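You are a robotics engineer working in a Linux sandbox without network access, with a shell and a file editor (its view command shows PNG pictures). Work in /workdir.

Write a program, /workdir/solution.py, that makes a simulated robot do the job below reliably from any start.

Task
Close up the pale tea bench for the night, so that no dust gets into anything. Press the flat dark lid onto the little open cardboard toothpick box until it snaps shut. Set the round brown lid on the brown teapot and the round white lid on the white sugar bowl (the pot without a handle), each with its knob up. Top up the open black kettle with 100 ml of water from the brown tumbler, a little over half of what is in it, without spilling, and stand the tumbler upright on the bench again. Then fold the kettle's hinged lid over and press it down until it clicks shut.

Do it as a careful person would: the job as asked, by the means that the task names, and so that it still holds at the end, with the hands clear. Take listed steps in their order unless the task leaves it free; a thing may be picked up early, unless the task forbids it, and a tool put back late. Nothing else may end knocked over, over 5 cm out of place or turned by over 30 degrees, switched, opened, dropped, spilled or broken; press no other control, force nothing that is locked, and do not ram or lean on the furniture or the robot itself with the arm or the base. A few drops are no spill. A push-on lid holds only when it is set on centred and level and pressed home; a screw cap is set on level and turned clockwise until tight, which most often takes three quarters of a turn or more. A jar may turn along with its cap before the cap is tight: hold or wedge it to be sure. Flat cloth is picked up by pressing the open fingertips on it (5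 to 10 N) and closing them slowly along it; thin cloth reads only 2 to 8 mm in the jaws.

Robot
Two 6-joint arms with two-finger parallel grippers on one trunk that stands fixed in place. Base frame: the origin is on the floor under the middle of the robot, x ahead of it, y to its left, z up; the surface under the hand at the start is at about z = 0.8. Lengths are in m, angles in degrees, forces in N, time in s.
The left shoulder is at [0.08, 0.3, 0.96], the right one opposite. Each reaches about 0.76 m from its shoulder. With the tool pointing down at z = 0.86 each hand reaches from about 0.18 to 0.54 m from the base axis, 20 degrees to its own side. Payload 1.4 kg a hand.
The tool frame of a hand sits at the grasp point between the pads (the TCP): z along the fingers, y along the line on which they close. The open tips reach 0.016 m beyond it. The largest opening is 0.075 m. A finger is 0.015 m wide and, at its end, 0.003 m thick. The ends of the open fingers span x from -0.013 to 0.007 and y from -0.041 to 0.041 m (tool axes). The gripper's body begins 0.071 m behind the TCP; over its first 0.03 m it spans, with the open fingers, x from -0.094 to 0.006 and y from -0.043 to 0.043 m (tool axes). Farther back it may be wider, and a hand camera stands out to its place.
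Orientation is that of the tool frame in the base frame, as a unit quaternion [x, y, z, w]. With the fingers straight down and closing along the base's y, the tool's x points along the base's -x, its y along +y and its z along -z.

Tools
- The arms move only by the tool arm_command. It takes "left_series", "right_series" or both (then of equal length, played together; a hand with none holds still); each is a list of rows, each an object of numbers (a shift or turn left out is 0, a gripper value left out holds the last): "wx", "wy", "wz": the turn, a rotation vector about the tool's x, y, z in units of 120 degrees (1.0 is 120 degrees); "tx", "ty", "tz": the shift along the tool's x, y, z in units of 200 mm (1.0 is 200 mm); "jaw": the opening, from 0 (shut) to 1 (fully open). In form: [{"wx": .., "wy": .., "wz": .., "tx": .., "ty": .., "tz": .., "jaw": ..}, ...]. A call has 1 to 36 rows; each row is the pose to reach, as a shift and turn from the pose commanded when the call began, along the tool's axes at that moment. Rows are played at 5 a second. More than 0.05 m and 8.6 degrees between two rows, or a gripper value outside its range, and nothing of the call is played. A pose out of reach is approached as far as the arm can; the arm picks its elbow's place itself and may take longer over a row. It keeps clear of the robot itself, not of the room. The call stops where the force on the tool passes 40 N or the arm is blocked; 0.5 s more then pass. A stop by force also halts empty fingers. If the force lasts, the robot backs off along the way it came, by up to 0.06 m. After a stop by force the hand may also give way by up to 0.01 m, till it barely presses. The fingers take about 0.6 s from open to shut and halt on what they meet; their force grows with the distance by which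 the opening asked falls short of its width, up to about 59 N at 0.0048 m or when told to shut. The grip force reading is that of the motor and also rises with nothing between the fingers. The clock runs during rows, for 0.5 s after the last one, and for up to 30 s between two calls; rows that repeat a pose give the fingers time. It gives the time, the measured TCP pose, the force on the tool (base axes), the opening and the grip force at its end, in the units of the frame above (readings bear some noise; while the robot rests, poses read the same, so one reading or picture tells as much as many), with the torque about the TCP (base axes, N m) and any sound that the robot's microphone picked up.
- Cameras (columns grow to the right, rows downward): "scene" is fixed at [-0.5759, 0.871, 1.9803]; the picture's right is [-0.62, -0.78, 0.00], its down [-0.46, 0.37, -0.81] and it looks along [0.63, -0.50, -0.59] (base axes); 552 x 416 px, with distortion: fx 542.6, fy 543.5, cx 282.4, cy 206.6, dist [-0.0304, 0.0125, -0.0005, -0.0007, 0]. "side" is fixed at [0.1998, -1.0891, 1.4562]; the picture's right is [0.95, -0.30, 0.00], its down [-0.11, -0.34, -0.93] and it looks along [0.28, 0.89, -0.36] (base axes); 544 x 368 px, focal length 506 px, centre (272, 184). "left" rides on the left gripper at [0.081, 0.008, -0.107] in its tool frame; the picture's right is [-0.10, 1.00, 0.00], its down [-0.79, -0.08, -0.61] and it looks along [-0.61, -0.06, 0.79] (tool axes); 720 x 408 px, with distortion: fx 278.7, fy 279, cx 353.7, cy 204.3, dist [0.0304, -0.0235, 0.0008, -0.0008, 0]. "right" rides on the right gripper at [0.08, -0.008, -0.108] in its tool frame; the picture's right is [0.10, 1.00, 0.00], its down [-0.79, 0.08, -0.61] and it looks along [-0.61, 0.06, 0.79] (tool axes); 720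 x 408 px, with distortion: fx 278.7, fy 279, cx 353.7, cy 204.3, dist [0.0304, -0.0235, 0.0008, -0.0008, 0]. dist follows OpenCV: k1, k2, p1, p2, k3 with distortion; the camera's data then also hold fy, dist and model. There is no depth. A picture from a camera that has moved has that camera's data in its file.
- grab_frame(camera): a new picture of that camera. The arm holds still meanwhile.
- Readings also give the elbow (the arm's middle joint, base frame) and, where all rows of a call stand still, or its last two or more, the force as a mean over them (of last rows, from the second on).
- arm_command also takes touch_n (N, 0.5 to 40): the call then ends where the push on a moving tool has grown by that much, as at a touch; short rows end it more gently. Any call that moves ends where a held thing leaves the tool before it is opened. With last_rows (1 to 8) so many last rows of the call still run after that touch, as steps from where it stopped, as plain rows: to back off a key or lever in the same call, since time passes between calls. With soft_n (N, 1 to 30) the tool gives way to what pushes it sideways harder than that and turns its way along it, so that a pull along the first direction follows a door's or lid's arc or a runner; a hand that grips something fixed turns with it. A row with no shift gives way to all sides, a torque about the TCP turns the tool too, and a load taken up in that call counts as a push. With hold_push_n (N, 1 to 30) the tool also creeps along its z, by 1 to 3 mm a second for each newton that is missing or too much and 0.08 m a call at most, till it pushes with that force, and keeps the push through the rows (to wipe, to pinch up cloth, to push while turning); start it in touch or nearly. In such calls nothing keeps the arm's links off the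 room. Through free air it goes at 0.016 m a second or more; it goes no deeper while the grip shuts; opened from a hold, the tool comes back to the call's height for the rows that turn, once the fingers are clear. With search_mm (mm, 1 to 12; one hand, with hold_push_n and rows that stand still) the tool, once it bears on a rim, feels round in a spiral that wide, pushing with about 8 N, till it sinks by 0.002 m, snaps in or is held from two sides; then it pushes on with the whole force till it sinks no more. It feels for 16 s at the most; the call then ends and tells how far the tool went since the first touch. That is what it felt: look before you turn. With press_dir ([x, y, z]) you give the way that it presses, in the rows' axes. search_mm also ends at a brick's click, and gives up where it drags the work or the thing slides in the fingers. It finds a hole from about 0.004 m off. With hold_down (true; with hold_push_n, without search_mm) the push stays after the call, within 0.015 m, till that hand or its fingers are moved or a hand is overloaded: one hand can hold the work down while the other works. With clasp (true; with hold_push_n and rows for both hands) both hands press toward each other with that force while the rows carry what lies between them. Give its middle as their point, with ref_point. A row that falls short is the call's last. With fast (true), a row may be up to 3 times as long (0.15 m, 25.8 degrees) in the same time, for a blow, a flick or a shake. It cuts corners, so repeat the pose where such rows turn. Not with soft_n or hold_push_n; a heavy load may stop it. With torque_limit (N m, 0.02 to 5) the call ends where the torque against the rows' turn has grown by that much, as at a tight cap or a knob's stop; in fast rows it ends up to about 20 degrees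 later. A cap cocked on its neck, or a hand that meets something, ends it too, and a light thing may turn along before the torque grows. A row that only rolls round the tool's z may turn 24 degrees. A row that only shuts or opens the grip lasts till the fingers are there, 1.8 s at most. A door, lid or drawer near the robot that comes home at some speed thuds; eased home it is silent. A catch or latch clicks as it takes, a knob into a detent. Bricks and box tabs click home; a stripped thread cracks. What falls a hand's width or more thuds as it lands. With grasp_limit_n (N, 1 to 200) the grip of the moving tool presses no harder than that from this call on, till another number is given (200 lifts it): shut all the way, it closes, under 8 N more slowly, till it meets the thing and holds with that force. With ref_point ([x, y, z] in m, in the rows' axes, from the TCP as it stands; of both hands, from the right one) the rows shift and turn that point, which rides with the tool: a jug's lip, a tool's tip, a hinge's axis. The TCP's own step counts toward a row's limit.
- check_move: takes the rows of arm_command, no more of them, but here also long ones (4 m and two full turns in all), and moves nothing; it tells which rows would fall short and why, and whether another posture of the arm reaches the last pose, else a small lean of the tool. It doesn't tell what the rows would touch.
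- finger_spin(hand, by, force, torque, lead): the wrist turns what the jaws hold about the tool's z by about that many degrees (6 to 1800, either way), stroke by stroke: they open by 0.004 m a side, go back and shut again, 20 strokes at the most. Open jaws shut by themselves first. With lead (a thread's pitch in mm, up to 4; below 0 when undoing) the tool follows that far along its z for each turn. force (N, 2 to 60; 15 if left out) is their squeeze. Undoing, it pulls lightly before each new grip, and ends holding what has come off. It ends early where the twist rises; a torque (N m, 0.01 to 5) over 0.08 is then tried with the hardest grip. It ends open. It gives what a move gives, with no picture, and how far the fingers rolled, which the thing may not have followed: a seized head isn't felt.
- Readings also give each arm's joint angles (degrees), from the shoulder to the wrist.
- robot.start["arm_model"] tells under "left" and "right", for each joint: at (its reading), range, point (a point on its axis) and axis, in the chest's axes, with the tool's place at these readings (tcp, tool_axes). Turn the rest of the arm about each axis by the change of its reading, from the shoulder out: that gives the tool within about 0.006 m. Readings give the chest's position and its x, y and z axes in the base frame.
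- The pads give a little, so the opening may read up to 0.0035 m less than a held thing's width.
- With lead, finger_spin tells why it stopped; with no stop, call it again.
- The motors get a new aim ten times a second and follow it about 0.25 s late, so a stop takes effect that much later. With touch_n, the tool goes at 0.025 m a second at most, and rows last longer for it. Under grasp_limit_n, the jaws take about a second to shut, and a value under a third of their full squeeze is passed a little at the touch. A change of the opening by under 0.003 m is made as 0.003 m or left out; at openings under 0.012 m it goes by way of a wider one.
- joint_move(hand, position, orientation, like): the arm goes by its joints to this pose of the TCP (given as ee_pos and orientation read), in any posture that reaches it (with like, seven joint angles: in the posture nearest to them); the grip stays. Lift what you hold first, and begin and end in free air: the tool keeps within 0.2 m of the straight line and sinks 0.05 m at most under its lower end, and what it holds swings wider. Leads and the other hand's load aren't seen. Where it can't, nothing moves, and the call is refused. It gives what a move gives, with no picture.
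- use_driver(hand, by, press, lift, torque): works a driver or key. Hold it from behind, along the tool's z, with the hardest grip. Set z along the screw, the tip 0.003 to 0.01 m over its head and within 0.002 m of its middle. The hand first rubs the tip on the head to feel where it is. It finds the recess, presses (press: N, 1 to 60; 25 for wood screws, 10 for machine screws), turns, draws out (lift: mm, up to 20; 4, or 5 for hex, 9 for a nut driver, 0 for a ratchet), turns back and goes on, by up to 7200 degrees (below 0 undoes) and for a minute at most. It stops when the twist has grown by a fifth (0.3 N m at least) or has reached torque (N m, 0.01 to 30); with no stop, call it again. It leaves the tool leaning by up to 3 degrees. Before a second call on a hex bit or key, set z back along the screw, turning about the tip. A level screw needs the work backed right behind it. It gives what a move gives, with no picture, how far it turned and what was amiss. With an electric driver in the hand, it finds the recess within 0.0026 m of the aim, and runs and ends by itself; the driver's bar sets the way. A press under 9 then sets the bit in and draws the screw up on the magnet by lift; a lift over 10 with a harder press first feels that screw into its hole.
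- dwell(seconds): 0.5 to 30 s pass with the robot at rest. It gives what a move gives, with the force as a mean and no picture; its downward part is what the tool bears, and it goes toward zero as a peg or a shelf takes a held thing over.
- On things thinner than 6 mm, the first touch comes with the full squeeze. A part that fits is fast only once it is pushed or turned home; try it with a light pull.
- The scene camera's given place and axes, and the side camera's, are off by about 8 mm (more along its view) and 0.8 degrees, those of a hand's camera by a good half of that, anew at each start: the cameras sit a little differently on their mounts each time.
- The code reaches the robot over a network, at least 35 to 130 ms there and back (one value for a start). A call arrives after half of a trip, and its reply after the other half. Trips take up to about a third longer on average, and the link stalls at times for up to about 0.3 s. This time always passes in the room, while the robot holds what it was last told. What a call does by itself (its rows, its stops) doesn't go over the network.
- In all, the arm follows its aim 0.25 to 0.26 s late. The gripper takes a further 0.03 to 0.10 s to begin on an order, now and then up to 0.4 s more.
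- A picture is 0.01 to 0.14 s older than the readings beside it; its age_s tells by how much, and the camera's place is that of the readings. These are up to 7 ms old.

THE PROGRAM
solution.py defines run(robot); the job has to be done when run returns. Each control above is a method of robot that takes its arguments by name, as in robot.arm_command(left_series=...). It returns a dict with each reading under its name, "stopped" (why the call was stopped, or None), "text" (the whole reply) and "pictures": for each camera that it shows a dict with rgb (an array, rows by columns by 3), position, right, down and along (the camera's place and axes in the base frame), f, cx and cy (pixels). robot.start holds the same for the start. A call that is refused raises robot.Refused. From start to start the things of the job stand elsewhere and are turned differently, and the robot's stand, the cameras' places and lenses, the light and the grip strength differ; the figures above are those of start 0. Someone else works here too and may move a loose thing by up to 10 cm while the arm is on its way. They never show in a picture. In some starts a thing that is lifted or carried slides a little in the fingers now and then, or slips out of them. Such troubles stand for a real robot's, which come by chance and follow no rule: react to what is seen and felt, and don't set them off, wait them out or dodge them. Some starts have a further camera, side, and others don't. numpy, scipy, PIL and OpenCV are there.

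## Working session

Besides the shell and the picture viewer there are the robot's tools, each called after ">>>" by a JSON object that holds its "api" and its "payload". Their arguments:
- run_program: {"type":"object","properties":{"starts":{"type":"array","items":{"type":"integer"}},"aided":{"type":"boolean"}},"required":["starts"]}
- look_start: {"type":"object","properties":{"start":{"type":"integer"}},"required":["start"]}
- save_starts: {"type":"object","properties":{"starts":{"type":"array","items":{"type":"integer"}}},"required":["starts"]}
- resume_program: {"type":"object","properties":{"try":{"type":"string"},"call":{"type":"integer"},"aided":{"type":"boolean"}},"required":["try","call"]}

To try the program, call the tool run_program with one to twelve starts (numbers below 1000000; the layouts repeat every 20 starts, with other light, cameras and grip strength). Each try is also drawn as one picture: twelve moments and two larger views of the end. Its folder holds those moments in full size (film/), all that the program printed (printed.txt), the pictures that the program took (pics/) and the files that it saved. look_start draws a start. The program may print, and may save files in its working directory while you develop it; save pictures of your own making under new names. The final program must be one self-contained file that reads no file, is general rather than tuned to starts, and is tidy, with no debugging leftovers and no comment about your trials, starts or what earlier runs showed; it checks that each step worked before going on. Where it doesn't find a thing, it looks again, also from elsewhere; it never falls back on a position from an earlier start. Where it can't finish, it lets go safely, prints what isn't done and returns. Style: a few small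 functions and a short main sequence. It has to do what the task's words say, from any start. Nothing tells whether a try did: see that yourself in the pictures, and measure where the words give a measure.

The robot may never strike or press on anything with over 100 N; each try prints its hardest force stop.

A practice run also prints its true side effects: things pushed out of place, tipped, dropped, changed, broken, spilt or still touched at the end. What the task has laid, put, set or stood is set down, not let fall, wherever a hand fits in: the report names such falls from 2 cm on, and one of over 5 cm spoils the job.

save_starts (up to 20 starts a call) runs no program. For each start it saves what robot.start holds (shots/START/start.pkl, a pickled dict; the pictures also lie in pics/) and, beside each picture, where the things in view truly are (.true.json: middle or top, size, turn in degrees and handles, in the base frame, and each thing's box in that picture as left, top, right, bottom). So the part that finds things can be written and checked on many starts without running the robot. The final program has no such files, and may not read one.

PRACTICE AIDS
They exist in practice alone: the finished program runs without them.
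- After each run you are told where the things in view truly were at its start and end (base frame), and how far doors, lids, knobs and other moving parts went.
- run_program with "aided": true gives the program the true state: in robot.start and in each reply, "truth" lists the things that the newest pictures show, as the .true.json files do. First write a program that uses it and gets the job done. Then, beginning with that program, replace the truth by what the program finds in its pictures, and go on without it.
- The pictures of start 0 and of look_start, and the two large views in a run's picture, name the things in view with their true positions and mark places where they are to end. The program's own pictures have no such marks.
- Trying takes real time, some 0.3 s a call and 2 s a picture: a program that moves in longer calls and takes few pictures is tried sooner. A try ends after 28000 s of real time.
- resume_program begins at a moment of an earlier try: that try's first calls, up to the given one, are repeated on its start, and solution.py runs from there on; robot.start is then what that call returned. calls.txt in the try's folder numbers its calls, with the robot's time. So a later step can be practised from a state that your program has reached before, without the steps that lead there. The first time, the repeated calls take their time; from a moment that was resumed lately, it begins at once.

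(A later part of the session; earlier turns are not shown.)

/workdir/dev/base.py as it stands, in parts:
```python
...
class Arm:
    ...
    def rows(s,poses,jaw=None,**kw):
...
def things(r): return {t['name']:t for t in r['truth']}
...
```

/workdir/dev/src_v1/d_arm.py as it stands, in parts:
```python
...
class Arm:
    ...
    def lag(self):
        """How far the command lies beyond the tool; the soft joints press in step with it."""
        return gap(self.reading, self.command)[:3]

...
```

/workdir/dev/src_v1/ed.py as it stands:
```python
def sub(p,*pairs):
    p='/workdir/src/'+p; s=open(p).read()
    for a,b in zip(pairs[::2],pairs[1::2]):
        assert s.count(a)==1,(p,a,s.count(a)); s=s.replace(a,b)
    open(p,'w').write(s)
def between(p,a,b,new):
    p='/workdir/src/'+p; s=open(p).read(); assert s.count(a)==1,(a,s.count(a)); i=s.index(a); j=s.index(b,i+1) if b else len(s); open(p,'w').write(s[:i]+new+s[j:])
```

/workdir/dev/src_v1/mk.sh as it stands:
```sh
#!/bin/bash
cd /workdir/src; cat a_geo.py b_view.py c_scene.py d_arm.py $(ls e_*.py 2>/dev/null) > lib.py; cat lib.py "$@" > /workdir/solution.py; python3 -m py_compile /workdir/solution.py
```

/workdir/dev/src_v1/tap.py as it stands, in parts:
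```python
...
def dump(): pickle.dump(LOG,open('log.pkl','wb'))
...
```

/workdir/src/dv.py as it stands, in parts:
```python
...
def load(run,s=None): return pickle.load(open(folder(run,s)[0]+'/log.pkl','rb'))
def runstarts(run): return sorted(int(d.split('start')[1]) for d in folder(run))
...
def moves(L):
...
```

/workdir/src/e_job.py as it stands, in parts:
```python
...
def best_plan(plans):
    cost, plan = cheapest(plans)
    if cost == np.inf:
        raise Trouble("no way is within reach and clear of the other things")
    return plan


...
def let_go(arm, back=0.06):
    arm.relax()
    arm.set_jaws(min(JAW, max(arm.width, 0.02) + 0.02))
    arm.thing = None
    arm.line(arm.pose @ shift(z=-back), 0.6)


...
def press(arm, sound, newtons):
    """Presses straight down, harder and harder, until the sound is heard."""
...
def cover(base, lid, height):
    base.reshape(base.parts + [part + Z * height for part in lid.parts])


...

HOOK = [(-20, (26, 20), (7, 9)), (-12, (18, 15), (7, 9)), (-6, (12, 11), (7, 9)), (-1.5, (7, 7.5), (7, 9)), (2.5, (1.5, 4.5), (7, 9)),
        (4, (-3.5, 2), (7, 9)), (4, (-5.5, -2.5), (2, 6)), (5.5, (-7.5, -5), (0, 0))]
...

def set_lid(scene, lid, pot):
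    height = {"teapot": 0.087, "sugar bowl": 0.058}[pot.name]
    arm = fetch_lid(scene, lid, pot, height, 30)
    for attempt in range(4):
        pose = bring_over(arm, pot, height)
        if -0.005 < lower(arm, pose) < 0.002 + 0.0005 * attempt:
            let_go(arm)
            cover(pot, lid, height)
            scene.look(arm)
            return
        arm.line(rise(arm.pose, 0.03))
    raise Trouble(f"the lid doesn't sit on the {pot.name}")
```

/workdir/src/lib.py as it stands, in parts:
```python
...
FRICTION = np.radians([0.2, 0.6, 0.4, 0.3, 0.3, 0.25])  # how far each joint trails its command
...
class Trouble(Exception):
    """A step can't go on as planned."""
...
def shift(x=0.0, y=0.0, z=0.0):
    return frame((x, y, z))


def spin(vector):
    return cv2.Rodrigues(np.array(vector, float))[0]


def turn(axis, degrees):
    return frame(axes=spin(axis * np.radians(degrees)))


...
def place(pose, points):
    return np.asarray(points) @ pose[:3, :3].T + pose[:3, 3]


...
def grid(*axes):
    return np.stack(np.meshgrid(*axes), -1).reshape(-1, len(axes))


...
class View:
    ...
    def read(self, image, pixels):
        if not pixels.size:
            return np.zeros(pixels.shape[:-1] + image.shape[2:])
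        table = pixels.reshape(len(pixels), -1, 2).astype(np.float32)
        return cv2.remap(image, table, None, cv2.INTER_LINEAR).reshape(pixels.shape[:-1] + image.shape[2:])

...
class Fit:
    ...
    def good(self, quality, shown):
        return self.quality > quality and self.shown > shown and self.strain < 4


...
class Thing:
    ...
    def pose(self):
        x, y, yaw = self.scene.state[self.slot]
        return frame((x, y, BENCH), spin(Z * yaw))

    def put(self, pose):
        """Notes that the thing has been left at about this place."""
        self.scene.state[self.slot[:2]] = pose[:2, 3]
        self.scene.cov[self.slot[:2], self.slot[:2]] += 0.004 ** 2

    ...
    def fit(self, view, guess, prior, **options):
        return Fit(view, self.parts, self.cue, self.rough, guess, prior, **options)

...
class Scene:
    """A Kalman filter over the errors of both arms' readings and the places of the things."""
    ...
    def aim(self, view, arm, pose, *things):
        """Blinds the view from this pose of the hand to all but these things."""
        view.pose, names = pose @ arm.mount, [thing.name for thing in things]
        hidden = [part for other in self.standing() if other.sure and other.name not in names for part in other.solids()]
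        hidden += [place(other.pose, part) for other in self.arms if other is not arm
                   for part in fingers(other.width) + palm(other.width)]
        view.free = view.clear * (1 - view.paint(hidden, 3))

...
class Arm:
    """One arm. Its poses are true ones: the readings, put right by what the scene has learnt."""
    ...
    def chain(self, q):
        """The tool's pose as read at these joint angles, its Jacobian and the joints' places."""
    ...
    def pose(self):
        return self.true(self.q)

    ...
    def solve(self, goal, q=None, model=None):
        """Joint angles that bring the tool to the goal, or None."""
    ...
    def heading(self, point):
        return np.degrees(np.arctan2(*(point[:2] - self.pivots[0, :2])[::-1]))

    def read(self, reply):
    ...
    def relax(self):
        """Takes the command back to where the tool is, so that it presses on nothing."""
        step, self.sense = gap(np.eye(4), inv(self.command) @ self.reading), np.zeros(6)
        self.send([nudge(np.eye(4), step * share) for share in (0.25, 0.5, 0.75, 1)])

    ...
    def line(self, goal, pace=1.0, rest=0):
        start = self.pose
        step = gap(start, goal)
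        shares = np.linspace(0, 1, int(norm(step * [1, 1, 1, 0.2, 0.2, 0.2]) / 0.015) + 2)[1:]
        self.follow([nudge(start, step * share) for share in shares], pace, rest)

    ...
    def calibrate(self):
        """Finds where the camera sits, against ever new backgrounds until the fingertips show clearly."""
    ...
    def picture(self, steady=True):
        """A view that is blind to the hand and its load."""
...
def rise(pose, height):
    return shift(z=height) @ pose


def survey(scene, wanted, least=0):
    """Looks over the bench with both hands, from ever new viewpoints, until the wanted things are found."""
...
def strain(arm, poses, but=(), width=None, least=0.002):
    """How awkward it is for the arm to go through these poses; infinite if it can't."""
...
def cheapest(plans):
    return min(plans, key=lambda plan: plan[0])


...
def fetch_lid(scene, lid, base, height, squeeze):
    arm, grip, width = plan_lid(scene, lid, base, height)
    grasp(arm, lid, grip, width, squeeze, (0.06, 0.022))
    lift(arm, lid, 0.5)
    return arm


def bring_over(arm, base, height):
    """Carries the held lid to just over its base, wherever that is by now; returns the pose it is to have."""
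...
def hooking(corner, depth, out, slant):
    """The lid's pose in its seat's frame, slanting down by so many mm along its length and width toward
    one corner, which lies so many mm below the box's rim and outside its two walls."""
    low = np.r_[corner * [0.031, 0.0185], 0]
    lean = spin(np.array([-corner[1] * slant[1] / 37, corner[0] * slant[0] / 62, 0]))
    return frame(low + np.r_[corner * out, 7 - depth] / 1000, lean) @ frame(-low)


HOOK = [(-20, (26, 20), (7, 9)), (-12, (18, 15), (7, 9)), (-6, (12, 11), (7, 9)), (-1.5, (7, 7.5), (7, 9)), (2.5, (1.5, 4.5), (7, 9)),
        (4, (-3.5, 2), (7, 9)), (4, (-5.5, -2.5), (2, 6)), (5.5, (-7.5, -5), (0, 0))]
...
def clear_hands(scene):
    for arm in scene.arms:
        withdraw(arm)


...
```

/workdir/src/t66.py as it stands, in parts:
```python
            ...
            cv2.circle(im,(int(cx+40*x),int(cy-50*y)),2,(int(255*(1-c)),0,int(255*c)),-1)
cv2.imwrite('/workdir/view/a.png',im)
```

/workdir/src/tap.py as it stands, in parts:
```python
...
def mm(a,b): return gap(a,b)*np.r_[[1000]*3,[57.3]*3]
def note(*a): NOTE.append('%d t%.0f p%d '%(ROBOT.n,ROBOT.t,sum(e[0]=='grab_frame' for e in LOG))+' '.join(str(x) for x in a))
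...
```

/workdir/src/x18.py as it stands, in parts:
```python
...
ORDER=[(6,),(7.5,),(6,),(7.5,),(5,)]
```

```bash
cd /workdir/src; cat > x19.py <<'E'
def rel():
    l,b=TRUTH['toothpick box lid'],TRUTH['empty toothpick box']; return np.r_[spin(-Z*np.radians(b['yaw']))@(np.array(l['centre'])-b['centre'])*1000-[0,0,7],(l['yaw']-b['yaw']+90)%180-90,l['tilt']]
S=(7,9); HEAD=[(-20,(26,20),S),(-12,(18,15),S),(-6,(12,11),S),(-1.5,(7,7.5),S),(2.5,(1.5,4.5),S)]
TABLES={'A':HEAD+[(4,(-3,3),S),(4,(-4,1.2),(6,8.5)),(4,(-4.8,-.6),(4.5,7.5)),(4,(-5.6,-2.5),(2.5,6.5)),(4.5,(-6.6,-4),(1,3.5)),(5.5,(-7.6,-5.5),(0,0))],
        'B':HEAD+[(4,(-3,3),S),(4.5,(-4,1.2),S),(4.5,(-4.8,-.6),S),(4.5,(-5.6,-2.5),S),(4.5,(-7,-4),(4,7.5)),(4.5,(-8.5,-5.5),(1.5,5)),(5.5,(-10,-7.5),(0,0))],
        'old':HOOK}
def trials(sc,arm):
    box=sc.things['box']; home=box.pose[:3,3]
    for v in ORDER:
        seat=bring_over(arm,box,.013); zs=[]; b=np.array(TRUTH['empty toothpick box']['centre']); again=[]
        ways=lambda c:[seat@hooking(c,*stop)@inv(arm.held) for stop in TABLES[v[0] if v!='old' else v]]
        cost,corner=cheapest((strain(arm,ways(c)[1::2],[box]),c) for c in grid([-1,1],[-1,1])); way=ways(corner)
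        out=(seat[:2,:2]*corner).T@place(turn(Z,arm.heading(seat[:3,3])),X)[:2]
        for i,tool in enumerate(way):
            for k in range(2 if v[1:]=='r' and i>3 else 1):
                arm.line(tool,.3,rest=1); zs.append(np.r_[i,rel(),-mm(arm.pose,tool)[2],((arm.pose@arm.held)@shift(z=.004))[2,3]*1000-817-rel()[2],arm.slack*1000,spin(-Z*np.radians(TRUTH['empty toothpick box']['yaw']))[:2]@(TRUTH['empty toothpick box']['centre']-b)*1000])
                if arm.pose[2,3]-tool[2,3]<.0015: break
        h=(arm.pose@arm.held)[2,3]-seat[2,3]; zs=np.array(zs)
        note('RES',v,corner,'cost %.1f'%cost,out,'h %.1f'%(h*1000),rel().round().astype(int),'moved',zs[-1,9:].round().astype(int),'bias %.1f'%zs[:5,7].mean(),'dz',zs[4:,6].round().astype(int))
        note(v,corner,'\n',zs[3:])
        if 'snap' in sc.heard: return note('RES snapped')
        if rel()[2]<4.5: arm.line(shift(*(home-(arm.pose@arm.held)[:3,3])[:2])@arm.pose,.3)
        box.put(arm.pose@arm.held)
        arm.relax(); arm.line(rise(arm.pose,.022),.3)
        if TRUTH['empty toothpick box']['centre'][2]>.8115: return note('RES hanging')
def experiment(robot,sc,arm): arm.picture(); trials(sc,arm)
def whole(robot):
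    sc=Scene()
    for arm in [Arm(robot,sc,side) for side in ("left","right")]: arm.calibrate()
    survey(sc,sc.things.values(),least=3); box,lid=sc.things['box'],sc.things['box lid']
    for k in range(3):
        try: clear_hands(sc); survey(sc,[box,lid]); arm=fetch_lid(sc,lid,box,.013,25); bring_over(arm,box,.013); break
        except Trouble as e: note(e); box.sure=lid.sure=False
    with suppress(Trouble): trials(sc,arm)
E
export OMP_NUM_THREADS=1; python3 mkx.py 47 44 15 x19.py "ORDER=['Ar','Br']*6" && echo ok
```

```text
ok
```

>>> {"api": "resume_program", "payload": {"try": "047_start44", "call": 57, "aided": true}}

```text
start 44: the program ran to its end; ended at 178 s after 71 calls; force stops 0; side effects: pick box was pushed out of place; pick box/cap is still touched; picture: runs/056_start44/film.png
truly, at the start (base frame, m): empty toothpick box middle [0.449, 0.226, 0.81], turned -134.0 degrees; teapot lid middle [0.353, -0.185, 0.816], turned 88.0 degrees; brown teapot middle [0.526, -0.181, 0.847], turned 11.0 degrees; sugar bowl lid middle [0.39, -0.014, 0.818], turned -153.0 degrees; sugar bowl middle [0.53, 0.03, 0.832], turned 90.0 degrees; smoked tumbler middle [0.53, 0.38, 0.865], turned 90.0 degrees; kettle middle [0.59, 0.187, 0.914], turned -90.0 degrees; tea bench top [0.53, -0.05, 0.8], turned 90.0 degrees; kettle lid middle [0.591, 0.165, 1.072], turned to 82.0 degrees (shut 0.0, open 82.0); toothpick box lid middle [0.38, 0.28, 0.804], turned 90.0 degrees; white guest towel middle [0.424, 0.44, 0.812], its own corners [[0.478, 0.378, 0.803], [0.481, 0.383, 0.809], [0.503, 0.397, 0.807], [0.479, 0.376, 0.819]], 29% lying open; blue teacup middle [0.45, -0.45, 0.836], turned -140.0 degrees; kettle switch middle [0.493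, 0.163, 0.838], turned to 0.0 degrees (shut 0.0, open 14.0); kettle base middle [0.59, 0.218, 0.811], turned -90.0 degrees; tea tray middle [0.49, -0.54, 0.825], turned 90.0 degrees; teaspoon middle [0.56, -0.55, 0.816], turned 95.0 degrees
truly, at the end (base frame, m): empty toothpick box middle [0.451, 0.216, 0.83], turned -134.0 degrees; teapot lid middle [0.353, -0.185, 0.816], turned 88.0 degrees; brown teapot middle [0.526, -0.181, 0.847], turned 11.0 degrees; sugar bowl lid middle [0.39, -0.014, 0.818], turned -153.0 degrees; sugar bowl middle [0.53, 0.03, 0.832], turned 90.0 degrees; smoked tumbler middle [0.53, 0.38, 0.865], turned 90.0 degrees; kettle middle [0.59, 0.187, 0.914], turned -90.0 degrees; tea bench top [0.53, -0.05, 0.8], turned 90.0 degrees; kettle lid middle [0.591, 0.165, 1.072], turned to 82.0 degrees (shut 0.0, open 82.0); toothpick box lid middle [0.451, 0.213, 0.847], turned 48.0 degrees; kettle switch middle [0.493, 0.163, 0.838], turned to 0.0 degrees (shut 0.0, open 14.0); kettle base middle [0.59, 0.218, 0.811], turned -90.0 degrees; white guest towel middle [0.424, 0.44, 0.812], its own corners [[0.478, 0.378, 0.803], [0.481, 0.383, 0.809], [0.503, 0.397, 0.807], [0.479, 0.376, 0.819]], 29% lying open; blue teacup middle [0.45, -0.45, 0.836], turned -140.0 degrees; kettle base cord middle [0.786, 0.344, 0.827]; tea tray middle [0.49, -0.54, 0.825], turned 90.0 degrees
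truly, parts that move: kettle lid turns from 0 (shut) to 82 (open) degrees: 82 at the start, 82 to 82 on the way, 82 at the end; kettle switch turns from 0 (shut) to 14 (open) degrees: 0 at the start, 0 to 0 on the way, 0 at the end
```

```bash
cd /workdir; for d in runs/056_*; do echo $d; grep RES $d/notes.txt | cut -d' ' -f5-; done
```

```text
runs/056_start44
Ar [1 1] cost 1.0 [ 0.5 -0.8] h 4.4 [ 0  4  6 -1  1] moved [5 3] bias -1.5 dz [ 0 -1  0  4  0  1  2  1  3  3]
Br [1 1] cost 1.0 [ 0.5 -0.9] h 0.8 [ 0  0  2 -1  0] moved [10  7] bias -1.7 dz [ 0  0 -2  0  0  2  2 -2 -1]
Ar [1 1] cost 1.1 [ 0.5 -0.9] h 4.8 [0 3 5 3 1] moved [5 5] bias -1.6 dz [ 0 -1  1  2  1  0  1  3  3]
hanging
```

```bash
cd /workdir; grep -v "RES\|confirm\|check_hold" runs/056_start44/notes.txt
```

```text
23 t115 p4 Ar [1 1] 
 [[  3.   -7.9  -9.1  18.    0.   15.    0.1  -1.7  -6.9   0.    0. ]
 [  4.   -3.6  -6.3  14.    0.   15.    0.3  -1.4  -7.3   0.    0. ]
 [  5.   -0.3  -5.6  11.   -2.   15.   -1.5  -1.8  -2.4   2.8  -0.1]
 [  6.   -0.1  -4.2  11.   -1.   14.    0.3  -0.7   2.2   3.6   0.6]
 [  7.   -3.5   2.2  15.   -1.   13.    4.4  -1.7  -4.1   3.6   0.6]
 [  7.   -1.4   0.   11.   -1.   12.    0.5  -1.6  -9.9   3.6   0.6]
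 [  8.   -1.4   1.5  10.   -1.   11.    1.2  -1.3  -9.    3.6   0.6]
 [  9.   -0.5   3.6   8.   -2.    6.    1.6  -1.6 -10.7   4.3   1.2]
 [  9.    0.2   4.2   8.   -1.    6.    1.1  -2.1 -13.4   4.3   1.2]
 [ 10.    0.2   4.2   6.   -1.    1.    3.1  -1.3 -14.8   5.1   1.9]
 [ 10.    0.2   4.2   6.   -1.    1.    2.9  -1.6 -18.9   5.1   3.3]]
46 t145 p7 Br [1 1] 
 [[ 3.  -9.5 -7.5 20.   0.  15.   1.6 -2.1 -7.6  0.   0. ]
 [ 4.  -3.1 -7.  14.   0.  15.   0.3 -1.4 -7.9  0.   0. ]
 [ 5.  -0.2 -4.2 13.  -1.  15.  -0.  -2.3 -7.9  1.4 -0.1]
 [ 6.  -0.2 -4.2 10.  -1.  15.  -1.7 -1.5 -6.1  2.2  0.6]
 [ 7.  -0.1 -2.8 11.  -1.  15.  -0.5 -1.2 -0.3  4.3  1.2]
 [ 8.  -1.5 -1.3 12.  -1.  15.   0.2 -1.5 -2.7  4.3  1.2]
 [ 9.   0.   0.  11.   0.  12.   1.9 -1.  -0.4  3.7  3.4]
 [ 9.  -0.7 -0.7 11.   0.  12.   1.7 -1.1 -3.5  4.4  4.1]
 [10.   0.7 -0.7  5.   0.   8.  -2.1 -1.4 -4.7  8.7  3.8]
 [11.   0.   0.   2.  -1.   0.  -0.8 -1.2 -4.1  9.6  7.3]]
69 t175 p10 Ar [1 1] 
 [[  3.   -8.2  -8.8  17.   -1.   15.   -1.6  -2.4  -6.5   0.    0. ]
 [  4.   -3.2  -6.9  13.   -1.   15.   -0.4  -1.2  -6.1   0.    0. ]
 [  5.    0.3  -6.4  11.   -2.   15.   -1.   -1.3  -1.5   2.2   0.6]
 [  6.   -0.9  -2.1  13.   -2.   15.    1.1  -1.8   3.1   2.8  -0.2]
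 [  7.    0.8   0.7  13.   -2.   12.    2.5  -1.6  -2.8   2.8  -0.2]
 [  7.    0.    0.   12.   -1.   12.    1.2  -1.9  -9.7   2.8  -0.1]
 [  8.    0.1   1.4   9.    0.   10.    0.4  -1.2  -7.1   2.8  -0.1]
 [  9.    0.    1.4   7.    1.    6.    1.4  -0.8  -8.5   4.3   2.7]
 [ 10.    0.7   2.1   5.    3.    0.    2.8  -0.7 -11.4   4.2   4.2]
 [ 10.    0.    2.8   5.    3.    1.    3.2  -0.2 -13.6   4.9   4.9]]
```

```bash
cd /workdir/src; cat > t68.py <<'E'
"collect per-call lag data with replayed sense: t68.py runs"
from dv import *
out=[]
for run in sys.argv[1:]:
  for s in runstarts(run):
    try: L=load(run,s)
    except Exception: continue
    last={}; rows={'left':[],'right':[]}
    for n,a,kw,q in moves(L):
        qc=a.solve(a.command,a.q,lambda q:a.chain(q)[0])
        if qc is None: qc=a.q*np.nan
        ser=kw[a.side+'_series']; still=all(abs(ser[-1][k])<1e-9 for k in('tx','ty','tz','wx','wy','wz'))
        rows[a.side].append(dict(n=n,rows=len(ser),still=still,w=a.width,q=a.q.copy(),qc=qc,J=a.chain(a.q)[1],p=a.reading[:3,3].copy(),F=a.force,rad=norm(a.reading[:2,3]-a.pivots[0,:2])))
    out+=[(run,s,k,v) for k,v in rows.items()]
pickle.dump(out,open('/tmp/lags.pkl','wb'))
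E
export OMP_NUM_THREADS=1; time python3 t68.py 36 37 43 47
cat > t69.py <<'E'
from dv import *
np.set_printoptions(precision=2)
D=pickle.load(open('/tmp/lags.pkl','rb')); F=np.degrees(FRICTION); Xs=[];Ys=[];Js=[];G=[]
for run,s,side,R in D:
    R=[r for r in R if not r['still']]
    q=np.degrees([r['q'] for r in R]); qc=np.degrees([r['qc'] for r in R]); lag=qc-q; dq=np.diff(q,axis=0,prepend=q[:1]); dc=np.diff(qc,axis=0,prepend=qc[:1])
    for k in range(4,len(R)):
        if not np.isfinite(lag[k-4:k+1]).all() or norm(R[k]['p']-R[k-1]['p'])>.016 or np.abs(lag[k-3:k+1]).max()>1.9 or np.abs(dc[k]).max()>6: continue
        Xs.append(np.array([dc[k],lag[k-1],lag[k-2],lag[k-3],dq[k-1],dq[k-2],dq[k-3]])); Ys.append(dq[k]); Js.append(R[k]['J']); G.append((R[k]['rad'],R[k]['rows'],int(s),R[k]['w']))
pickle.dump((np.array(Xs),np.array(Ys),np.array(Js),np.array(G)),open('/tmp/xy.pkl','wb')); print(len(Xs))
X_,Y_=np.array(Xs),np.array(Ys)
im=np.full((2*400,3*540,3),255,np.uint8)
for j in range(6):
    cx,cy=540*(j%3)+270,400*(j//3)+200
    for k in range(-2,3): cv2.line(im,(cx-260,cy+90*k),(cx+260,cy+90*k),(200,200,200),1); cv2.line(im,(cx+90*k,cy-190),(cx+90*k,cy+190),(200,200,200),1)
    cv2.putText(im,f'J{j+1}',(cx-250,cy-170),0,.6,(0,0,0))
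    for x,y,c in zip(X_[:,0,j]+X_[:,1,j],Y_[:,j],np.clip((np.array(G)[:,0]-.2)/.3,0,1)):
        if abs(x)<2.9 and abs(y)<2.1: cv2.circle(im,(int(cx+90*x),int(cy-90*y)),1,(int(255*(1-c)),0,int(255*c)),-1)
cv2.imwrite('/workdir/view/a.png',im)
E
python3 t69.py
```

```text
1523
real	0m27.051s
user	0m24.489s
sys	0m1.584s
```

View /workdir/view/a.png

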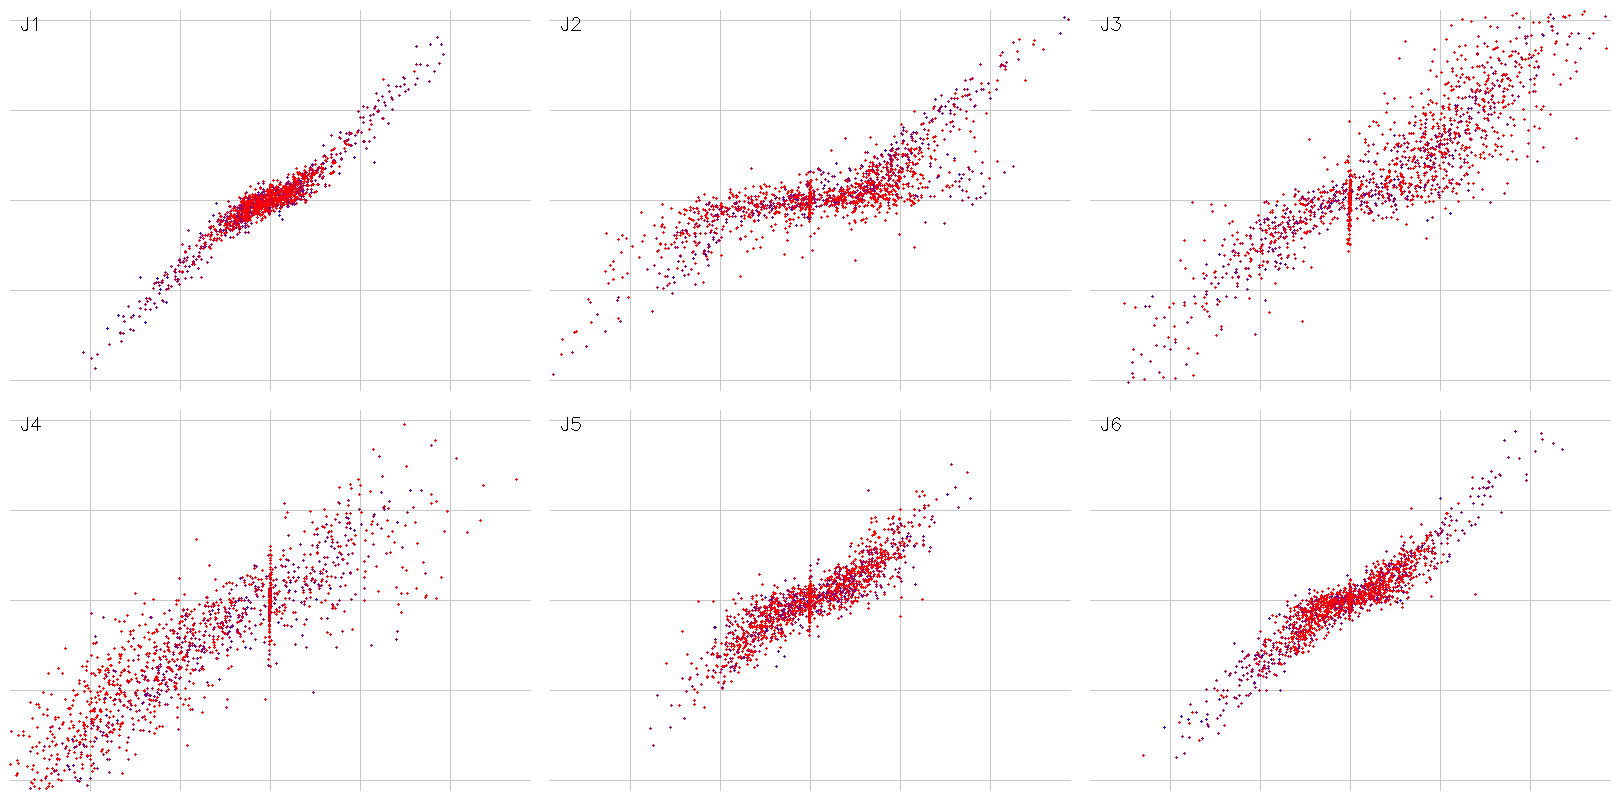

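```bash
cd /workdir/src; cat > t70.py <<'E'
from dv import *
np.set_printoptions(precision=2)
from scipy.optimize import least_squares
X_,Y,J,G=pickle.load(open('/tmp/xy.pkl','rb')); dc,l1,l2,l3,d1,d2,d3=X_.transpose(1,0,2); lag=l1+dc-Y; F=np.degrees(FRICTION)
def cart(e): 
    c=np.einsum('nij,nj->ni',J[:,:3],np.radians(e))*1000; return np.r_[np.percentile(norm(c[:,:2],axis=1),[50,80,95]),np.percentile(np.abs(c[:,2]),[50,80,95])]
sg=lambda d:np.clip(d/.2,-1,1)
mv=np.abs(Y)>.25
print('corr of lag-F*sign among moving'); r=lag-F*sg(Y); m=mv[:,1]&mv[:,2]&mv[:,3]; print(m.sum(),np.corrcoef(r[m].T),r[m].std(0),r[m].mean(0))
for j in range(6):
    m=mv[:,j]; A=np.c_[np.sign(Y[:,j]),np.sign(Y[:,j])*(G[:,0]-.35)*10,l1[:,j]-F[j]*sg(d1[:,j]),l2[:,j]-F[j]*sg(d2[:,j]),l3[:,j]-F[j]*sg(d3[:,j]),sg(d1[:,j]),np.clip(Y[:,j],-3,3),np.clip(d1[:,j],-3,3),np.ones(len(Y))]
    w=np.linalg.lstsq(A[m],lag[m,j],rcond=None)[0]; A2=np.c_[A,np.delete(lag,j,1)]; w2=np.linalg.lstsq(A2[m],lag[m,j],rcond=None)[0]
    print(j+1,m.sum(),'now %.2f'%(lag[m,j]-l1[m,j]-F[j]*(np.sign(Y[m,j])-sg(d1[m,j]))).std(),'abs %.2f'%(lag[m,j]-F[j]*np.sign(Y[m,j])).std(),'fit %.2f'%(lag[m,j]-A[m]@w).std(),w,'cross %.2f'%(lag[m,j]-A2[m]@w2).std(),w2[-5:])
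E
python3 t70.py
```

```text
corr of lag-F*sign among moving
376 [[ 1.   -0.01  0.04 -0.02  0.42  0.34]
 [-0.01  1.   -0.24  0.49 -0.03  0.1 ]
 [ 0.04 -0.24  1.   -0.45  0.02  0.11]
 [-0.02  0.49 -0.45  1.   -0.1   0.03]
 [ 0.42 -0.03  0.02 -0.1   1.    0.22]
 [ 0.34  0.1   0.11  0.03  0.22  1.  ]] [0.15 0.48 0.44 0.4  0.25 0.19] [-0.   -0.06 -0.13 -0.2   0.01 -0.  ]
1 401 now 0.17 abs 0.12 fit 0.11 [ 0.17 -0.01  0.23  0.01  0.03  0.03  0.01 -0.01  0.01] cross 0.10 [ 0.01 -0.03 -0.04  0.17  0.11]
2 539 now 0.55 abs 0.45 fit 0.40 [ 0.44 -0.03  0.5  -0.1   0.06  0.1   0.09 -0.03 -0.03] cross 0.37 [-0.07  0.05  0.35 -0.1   0.14]
3 995 now 0.51 abs 0.42 fit 0.36 [ 0.43 -0.04  0.43  0.02  0.02  0.1  -0.14 -0.02  0.04] cross 0.31 [-0.09 -0.04 -0.41 -0.02  0.1 ]
4 1111 now 0.51 abs 0.47 fit 0.40 [ 0.1   0.04  0.55 -0.04  0.06  0.15 -0.03 -0.03 -0.09] cross 0.36 [ 0.04  0.11 -0.32 -0.06  0.02]
5 653 now 0.36 abs 0.23 fit 0.20 [ 0.23 -0.02  0.5  -0.16  0.08  0.06 -0.16 -0.02  0.02] cross 0.18 [ 0.31 -0.01 -0.04 -0.04  0.09]
6 619 now 0.29 abs 0.18 fit 0.17 [ 0.19 -0.02  0.22 -0.05  0.07  0.05  0.02 -0.01  0.  ] cross 0.16 [0.28 0.01 0.04 0.03 0.07]
```

```bash
cd /workdir/src; python3 - <<'E'
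s=open('x19.py').read()
s=s.replace("        'old':HOOK}","        'N':HOOK[:6]+[(4,(-5.5,-2.5),S),(4,(-9,-4.5),(2,6)),(5,(-11.5,-7),(0,0))],'O':HOOK}")
s=s.replace("for v in ORDER:","for v,deeper in ORDER:").replace("ways=lambda c:[seat@hooking","ways=lambda c:[rise(seat,-deeper/1000)@hooking").replace("TABLES[v[0] if v!='old' else v]","TABLES[v[0]]").replace("note('RES',v,","note('RES',v,deeper,")
s=s.replace("range(2 if v[1:]=='r' and i>3 else 1)","range(2 if v[1:]=='r' and 3<i<len(way)-2 else 1)")
open('x19.py','w').write(s)
E
export OMP_NUM_THREADS=1; python3 mkx.py 47 44 15 x19.py "ORDER=[('N',1.7),('B',1.2),('O',1.7)]*5" && echo ok
```

```text
ok
```

>>> {"api": "resume_program", "payload": {"try": "047_start44", "call": 57, "aided": true}}

```text
start 44: the program ran to its end; ended at 494 s after 303 calls; force stops 0; side effects: pick box/cap is still touched; picture: runs/057_start44/film.png
truly, at the start (base frame, m): empty toothpick box middle [0.449, 0.226, 0.81], turned -134.0 degrees; teapot lid middle [0.353, -0.185, 0.816], turned 88.0 degrees; brown teapot middle [0.526, -0.181, 0.847], turned 11.0 degrees; sugar bowl lid middle [0.39, -0.014, 0.818], turned -153.0 degrees; sugar bowl middle [0.53, 0.03, 0.832], turned 90.0 degrees; smoked tumbler middle [0.53, 0.38, 0.865], turned 90.0 degrees; kettle middle [0.59, 0.187, 0.914], turned -90.0 degrees; tea bench top [0.53, -0.05, 0.8], turned 90.0 degrees; kettle lid middle [0.591, 0.165, 1.072], turned to 82.0 degrees (shut 0.0, open 82.0); toothpick box lid middle [0.38, 0.28, 0.804], turned 90.0 degrees; white guest towel middle [0.424, 0.44, 0.812], its own corners [[0.478, 0.378, 0.803], [0.481, 0.383, 0.809], [0.503, 0.397, 0.807], [0.479, 0.376, 0.819]], 29% lying open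; blue teacup middle [0.45, -0.45, 0.836], turned -140.0 degrees; kettle switch middle [0.493, 0.163, 0.838], turned to 0.0 degrees (shut 0.0, open 14.0); kettle base middle [0.59, 0.218, 0.811], turned -90.0 degrees; tea tray middle [0.49, -0.54, 0.825], turned 90.0 degrees; teaspoon middle [0.56, -0.55, 0.816], turned 95.0 degrees
truly, at the end (base frame, m): empty toothpick box middle [0.449, 0.223, 0.81], turned -141.0 degrees; teapot lid middle [0.353, -0.185, 0.816], turned 88.0 degrees; brown teapot middle [0.526, -0.181, 0.847], turned 11.0 degrees; sugar bowl lid middle [0.39, -0.014, 0.818], turned -153.0 degrees; sugar bowl middle [0.53, 0.03, 0.832], turned 90.0 degrees; smoked tumbler middle [0.53, 0.38, 0.865], turned 90.0 degrees; kettle middle [0.59, 0.187, 0.914], turned -90.0 degrees; tea bench top [0.53, -0.05, 0.8], turned 90.0 degrees; kettle lid middle [0.591, 0.165, 1.072], turned to 82.0 degrees (shut 0.0, open 82.0); toothpick box lid middle [0.449, 0.223, 0.843], turned 39.0 degrees; kettle switch middle [0.493, 0.163, 0.838], turned to 0.0 degrees (shut 0.0, open 14.0); kettle base middle [0.59, 0.218, 0.811], turned -90.0 degrees; white guest towel middle [0.424, 0.44, 0.812], its own corners [[0.478, 0.378, 0.803], [0.481, 0.383, 0.809], [0.503, 0.397, 0.807], [0.479, 0.376, 0.819]], 29% lying open; blue teacup middle [0.45, -0.45, 0.836], turned -140.0 degrees; kettle base cord middle [0.786, 0.344, 0.827]; tea tray middle [0.49, -0.54, 0.825], turned 90.0 degrees
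truly, parts that move: kettle lid turns from 0 (shut) to 82 (open) degrees: 82 at the start, 82 to 82 on the way, 82 at the end; kettle switch turns from 0 (shut) to 14 (open) degrees: 0 at the start, 0 to 0 on the way, 0 at the end
```

```bash
cd /workdir; for d in runs/057_*; do echo $d; grep RES $d/notes.txt | cut -d' ' -f5-; done
```

```text
runs/057_start44
N 1.7 [1 1] cost 0.8 [ 0.5 -0.8] h 5.1 [0 3 7 4 1] moved [8 7] bias -1.9 dz [-3 -2  3  3  5]
B 1.2 [1 1] cost 1.0 [ 0.6 -0.8] h -0.4 [0 0 1 0 0] moved [8 7] bias -1.9 dz [-1  1  1 -1  0  1  0 -1]
O 1.7 [1 1] cost 1.2 [ 0.6 -0.8] h -0.6 [0 0 1 1 1] moved [7 4] bias -2.2 dz [ 0 -1  2  0]
N 1.7 [1 1] cost 0.8 [ 0.6 -0.8] h -0.7 [1 1 1 0 1] moved [10  7] bias -2.0 dz [ 0  0  0  1 -1]
B 1.2 [1 1] cost 1.4 [ 0.6 -0.8] h -0.1 [0 0 2 0 1] moved [9 8] bias -2.0 dz [ 1 -1  0  1  1 -1  0  0]
O 1.7 [1 1] cost 1.1 [ 0.6 -0.8] h -1.0 [1 1 1 0 0] moved [7 4] bias -2.0 dz [-1 -1  3 -1]
N 1.7 [1 1] cost 1.0 [ 0.6 -0.8] h -0.4 [0 0 1 0 1] moved [10  7] bias -2.0 dz [-1  0  0  1 -1]
B 1.2 [1 1] cost 1.3 [ 0.6 -0.8] h -0.3 [0 0 1 0 1] moved [10  9] bias -2.1 dz [-1  0  1  2 -2  2 -1 -1]
O 1.7 [1 1] cost 1.3 [ 0.6 -0.8] h 5.1 [0 1 7 1 1] moved [4 7] bias -1.8 dz [-1  0  3  5]
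N 1.7 [1 1] cost 0.8 [ 0.6 -0.8] h 1.1 [-1  1  3  0  0] moved [9 6] bias -2.0 dz [ 1  0  0 -1  1]
B 1.2 [1 1] cost 1.2 [ 0.6 -0.8] h 4.5 [0 3 7 2 1] moved [6 7] bias -2.0 dz [1 0 0 0 1 2 2 4]
O 1.7 [1 1] cost 1.3 [ 0.6 -0.8] h -0.5 [0 0 1 0 1] moved [7 5] bias -2.0 dz [0 0 0 0]
N 1.7 [1 1] cost 1.0 [ 0.6 -0.8] h -0.8 [1 1 1 1 0] moved [10  8] bias -1.7 dz [-1  0  0  3 -1]
B 1.2 [1 1] cost 1.2 [ 0.6 -0.8] h -0.4 [0 0 1 0 0] moved [11  7] bias -1.8 dz [ 1  2  0 -1 -1  2  1 -1]
O 1.7 [1 1] cost 1.3 [ 0.6 -0.8] h -0.1 [ 0  0  2 -1  1] moved [4 7] bias -2.3 dz [0 1 0 0]
```

```bash
cd /workdir/src; cat > /tmp/p.py <<'E'
from ed import *
between('e_job.py','HOOK = [','def set_lid','''HOOK = [(-20, (26, 20), (7, 9)), (-12, (18, 15), (7, 9)), (-6, (12, 11), (7, 9)), (-1.5, (7, 7.5), (7, 9)), (3, (1.5, 4.5), (7, 9)),
        (4.6, (-3.5, 2), (7, 9)), (4.8, (-5.5, -2.5), (2, 6)), (6, (-7.5, -5), (0, 0))]


def hook_on(arm, box, seat):
    """Lays the held lid on the box with one corner first. The walls beside it catch the box and draw it into line."""
    way = lambda corner: [seat @ hooking(corner, *stop) @ inv(arm.held) for stop in HOOK]
    for tool in best_plan((strain(arm, way(corner)[1::2], [box]), way(corner)) for corner in grid([-1, 1], [-1, 1])):
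        arm.line(tool, 0.3, rest=1)
    box.put(arm.pose @ arm.held)
    return (arm.pose @ arm.held)[2, 3] - seat[2, 3]


def left_standing(arm, box):
    """Tells whether the box has stayed on the bench under the raised lid."""
    view = arm.picture()
    arm.scene.aim(view, arm, arm.pose, box)
    prior = np.diag(np.r_[0.004, 0.004, 0.001, np.radians([0.5, 0.5, 4])] ** 2)
    return box.fit(view, box.pose, prior, reaches=(10, 8, 6, 4, 3, 3)).good(0.8, 0.3)


def shut_box(scene, lid, box):
    """The lid is pressed only once it has dropped over the box's rim. Else it is laid on anew, by the rim's height
    as it was felt; but a box that is wedged in it and rises with it is set down and pressed."""
    arm, felt = fetch_lid(scene, lid, box, 0.013, 25), 0
    for _ in range(6):
        height = hook_on(arm, box, rise(bring_over(arm, box, 0.013), felt))
        laid, felt = arm.pose, np.clip(felt + height - 0.0066, -0.002, 0.002)
        for wedged in range(3):
            if (wedged or height < 0.0037) and press(arm, "snap", 18 + 6 * wedged):
                let_go(arm)
                return cover(box, lid, 0.013)
            arm.line(rise(laid, 0.022), 0.3)
            if left_standing(arm, box):
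                break
            arm.line(laid, 0.3)
        else:
            let_go(arm)
            lid.sure, lid.loose = False, True
            break
    raise Trouble("the box's lid doesn't snap on")


''')
E
PYTHONPATH=. python3 /tmp/p.py; cat > x20.py <<'E'
def rel():
    l,b=TRUTH['toothpick box lid'],TRUTH['empty toothpick box']; return np.r_[spin(-Z*np.radians(b['yaw']))@(np.array(l['centre'])-b['centre'])*1000-[0,0,7],(l['yaw']-b['yaw']+90)%180-90,l['tilt']]
def trials(sc,arm):
    box=sc.things['box']; home=box.pose[:3,3]; felt=0; line=arm.line
    for k in range(N):
        seat=rise(bring_over(arm,box,.013),felt); zs=[]
        def spy(tool,*a,**kw): line(tool,*a,**kw); zs.append(np.r_[rel(),-mm(arm.pose,tool)[2],((arm.pose@arm.held)@shift(z=.004))[2,3]*1000-817-rel()[2],arm.slack*1000])
        arm.line=spy; h=hook_on(arm,box,seat); arm.line=line; zs=np.array(zs); r=rel()
        note('\n',zs[3:]); text='felt %.1f h %.1f'%(felt*1000,h*1000),r.round().astype(int),'bias %.1f'%zs[:5,6].mean(),'dz',zs[4:,5].round().astype(int)
        if h>.0037: felt=np.clip(felt+h-.0066,-.002,.002)
        if r[2]<4.5:
            if k==N-1: text+=('snap',press(arm,'snap',18))
            else: arm.line(shift(*(home-(arm.pose@arm.held)[:3,3])[:2])@arm.pose,.3); box.put(arm.pose@arm.held)
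        arm.line(rise(arm.pose,.022),.3); seen=left_standing(arm,box); z=TRUTH['empty toothpick box']['centre'][2]
        note('RES',*text,'standing',seen,z)
        if z>.8115: return
def _run(robot):
    sc=Scene()
    for arm in [Arm(robot,sc,side) for side in ("left","right")]: arm.calibrate()
    survey(sc,sc.things.values(),least=3); box,lid=sc.things['box'],sc.things['box lid']
    for k in range(3):
        try: clear_hands(sc); survey(sc,[box,lid]); arm=fetch_lid(sc,lid,box,.013,25); bring_over(arm,box,.013); break
        except Trouble as e: note(e); box.sure=lid.sure=False
    with suppress(Trouble): trials(sc,arm)
N=6
E
./mk.sh tap.py x20.py
```

```text
(no output)
```

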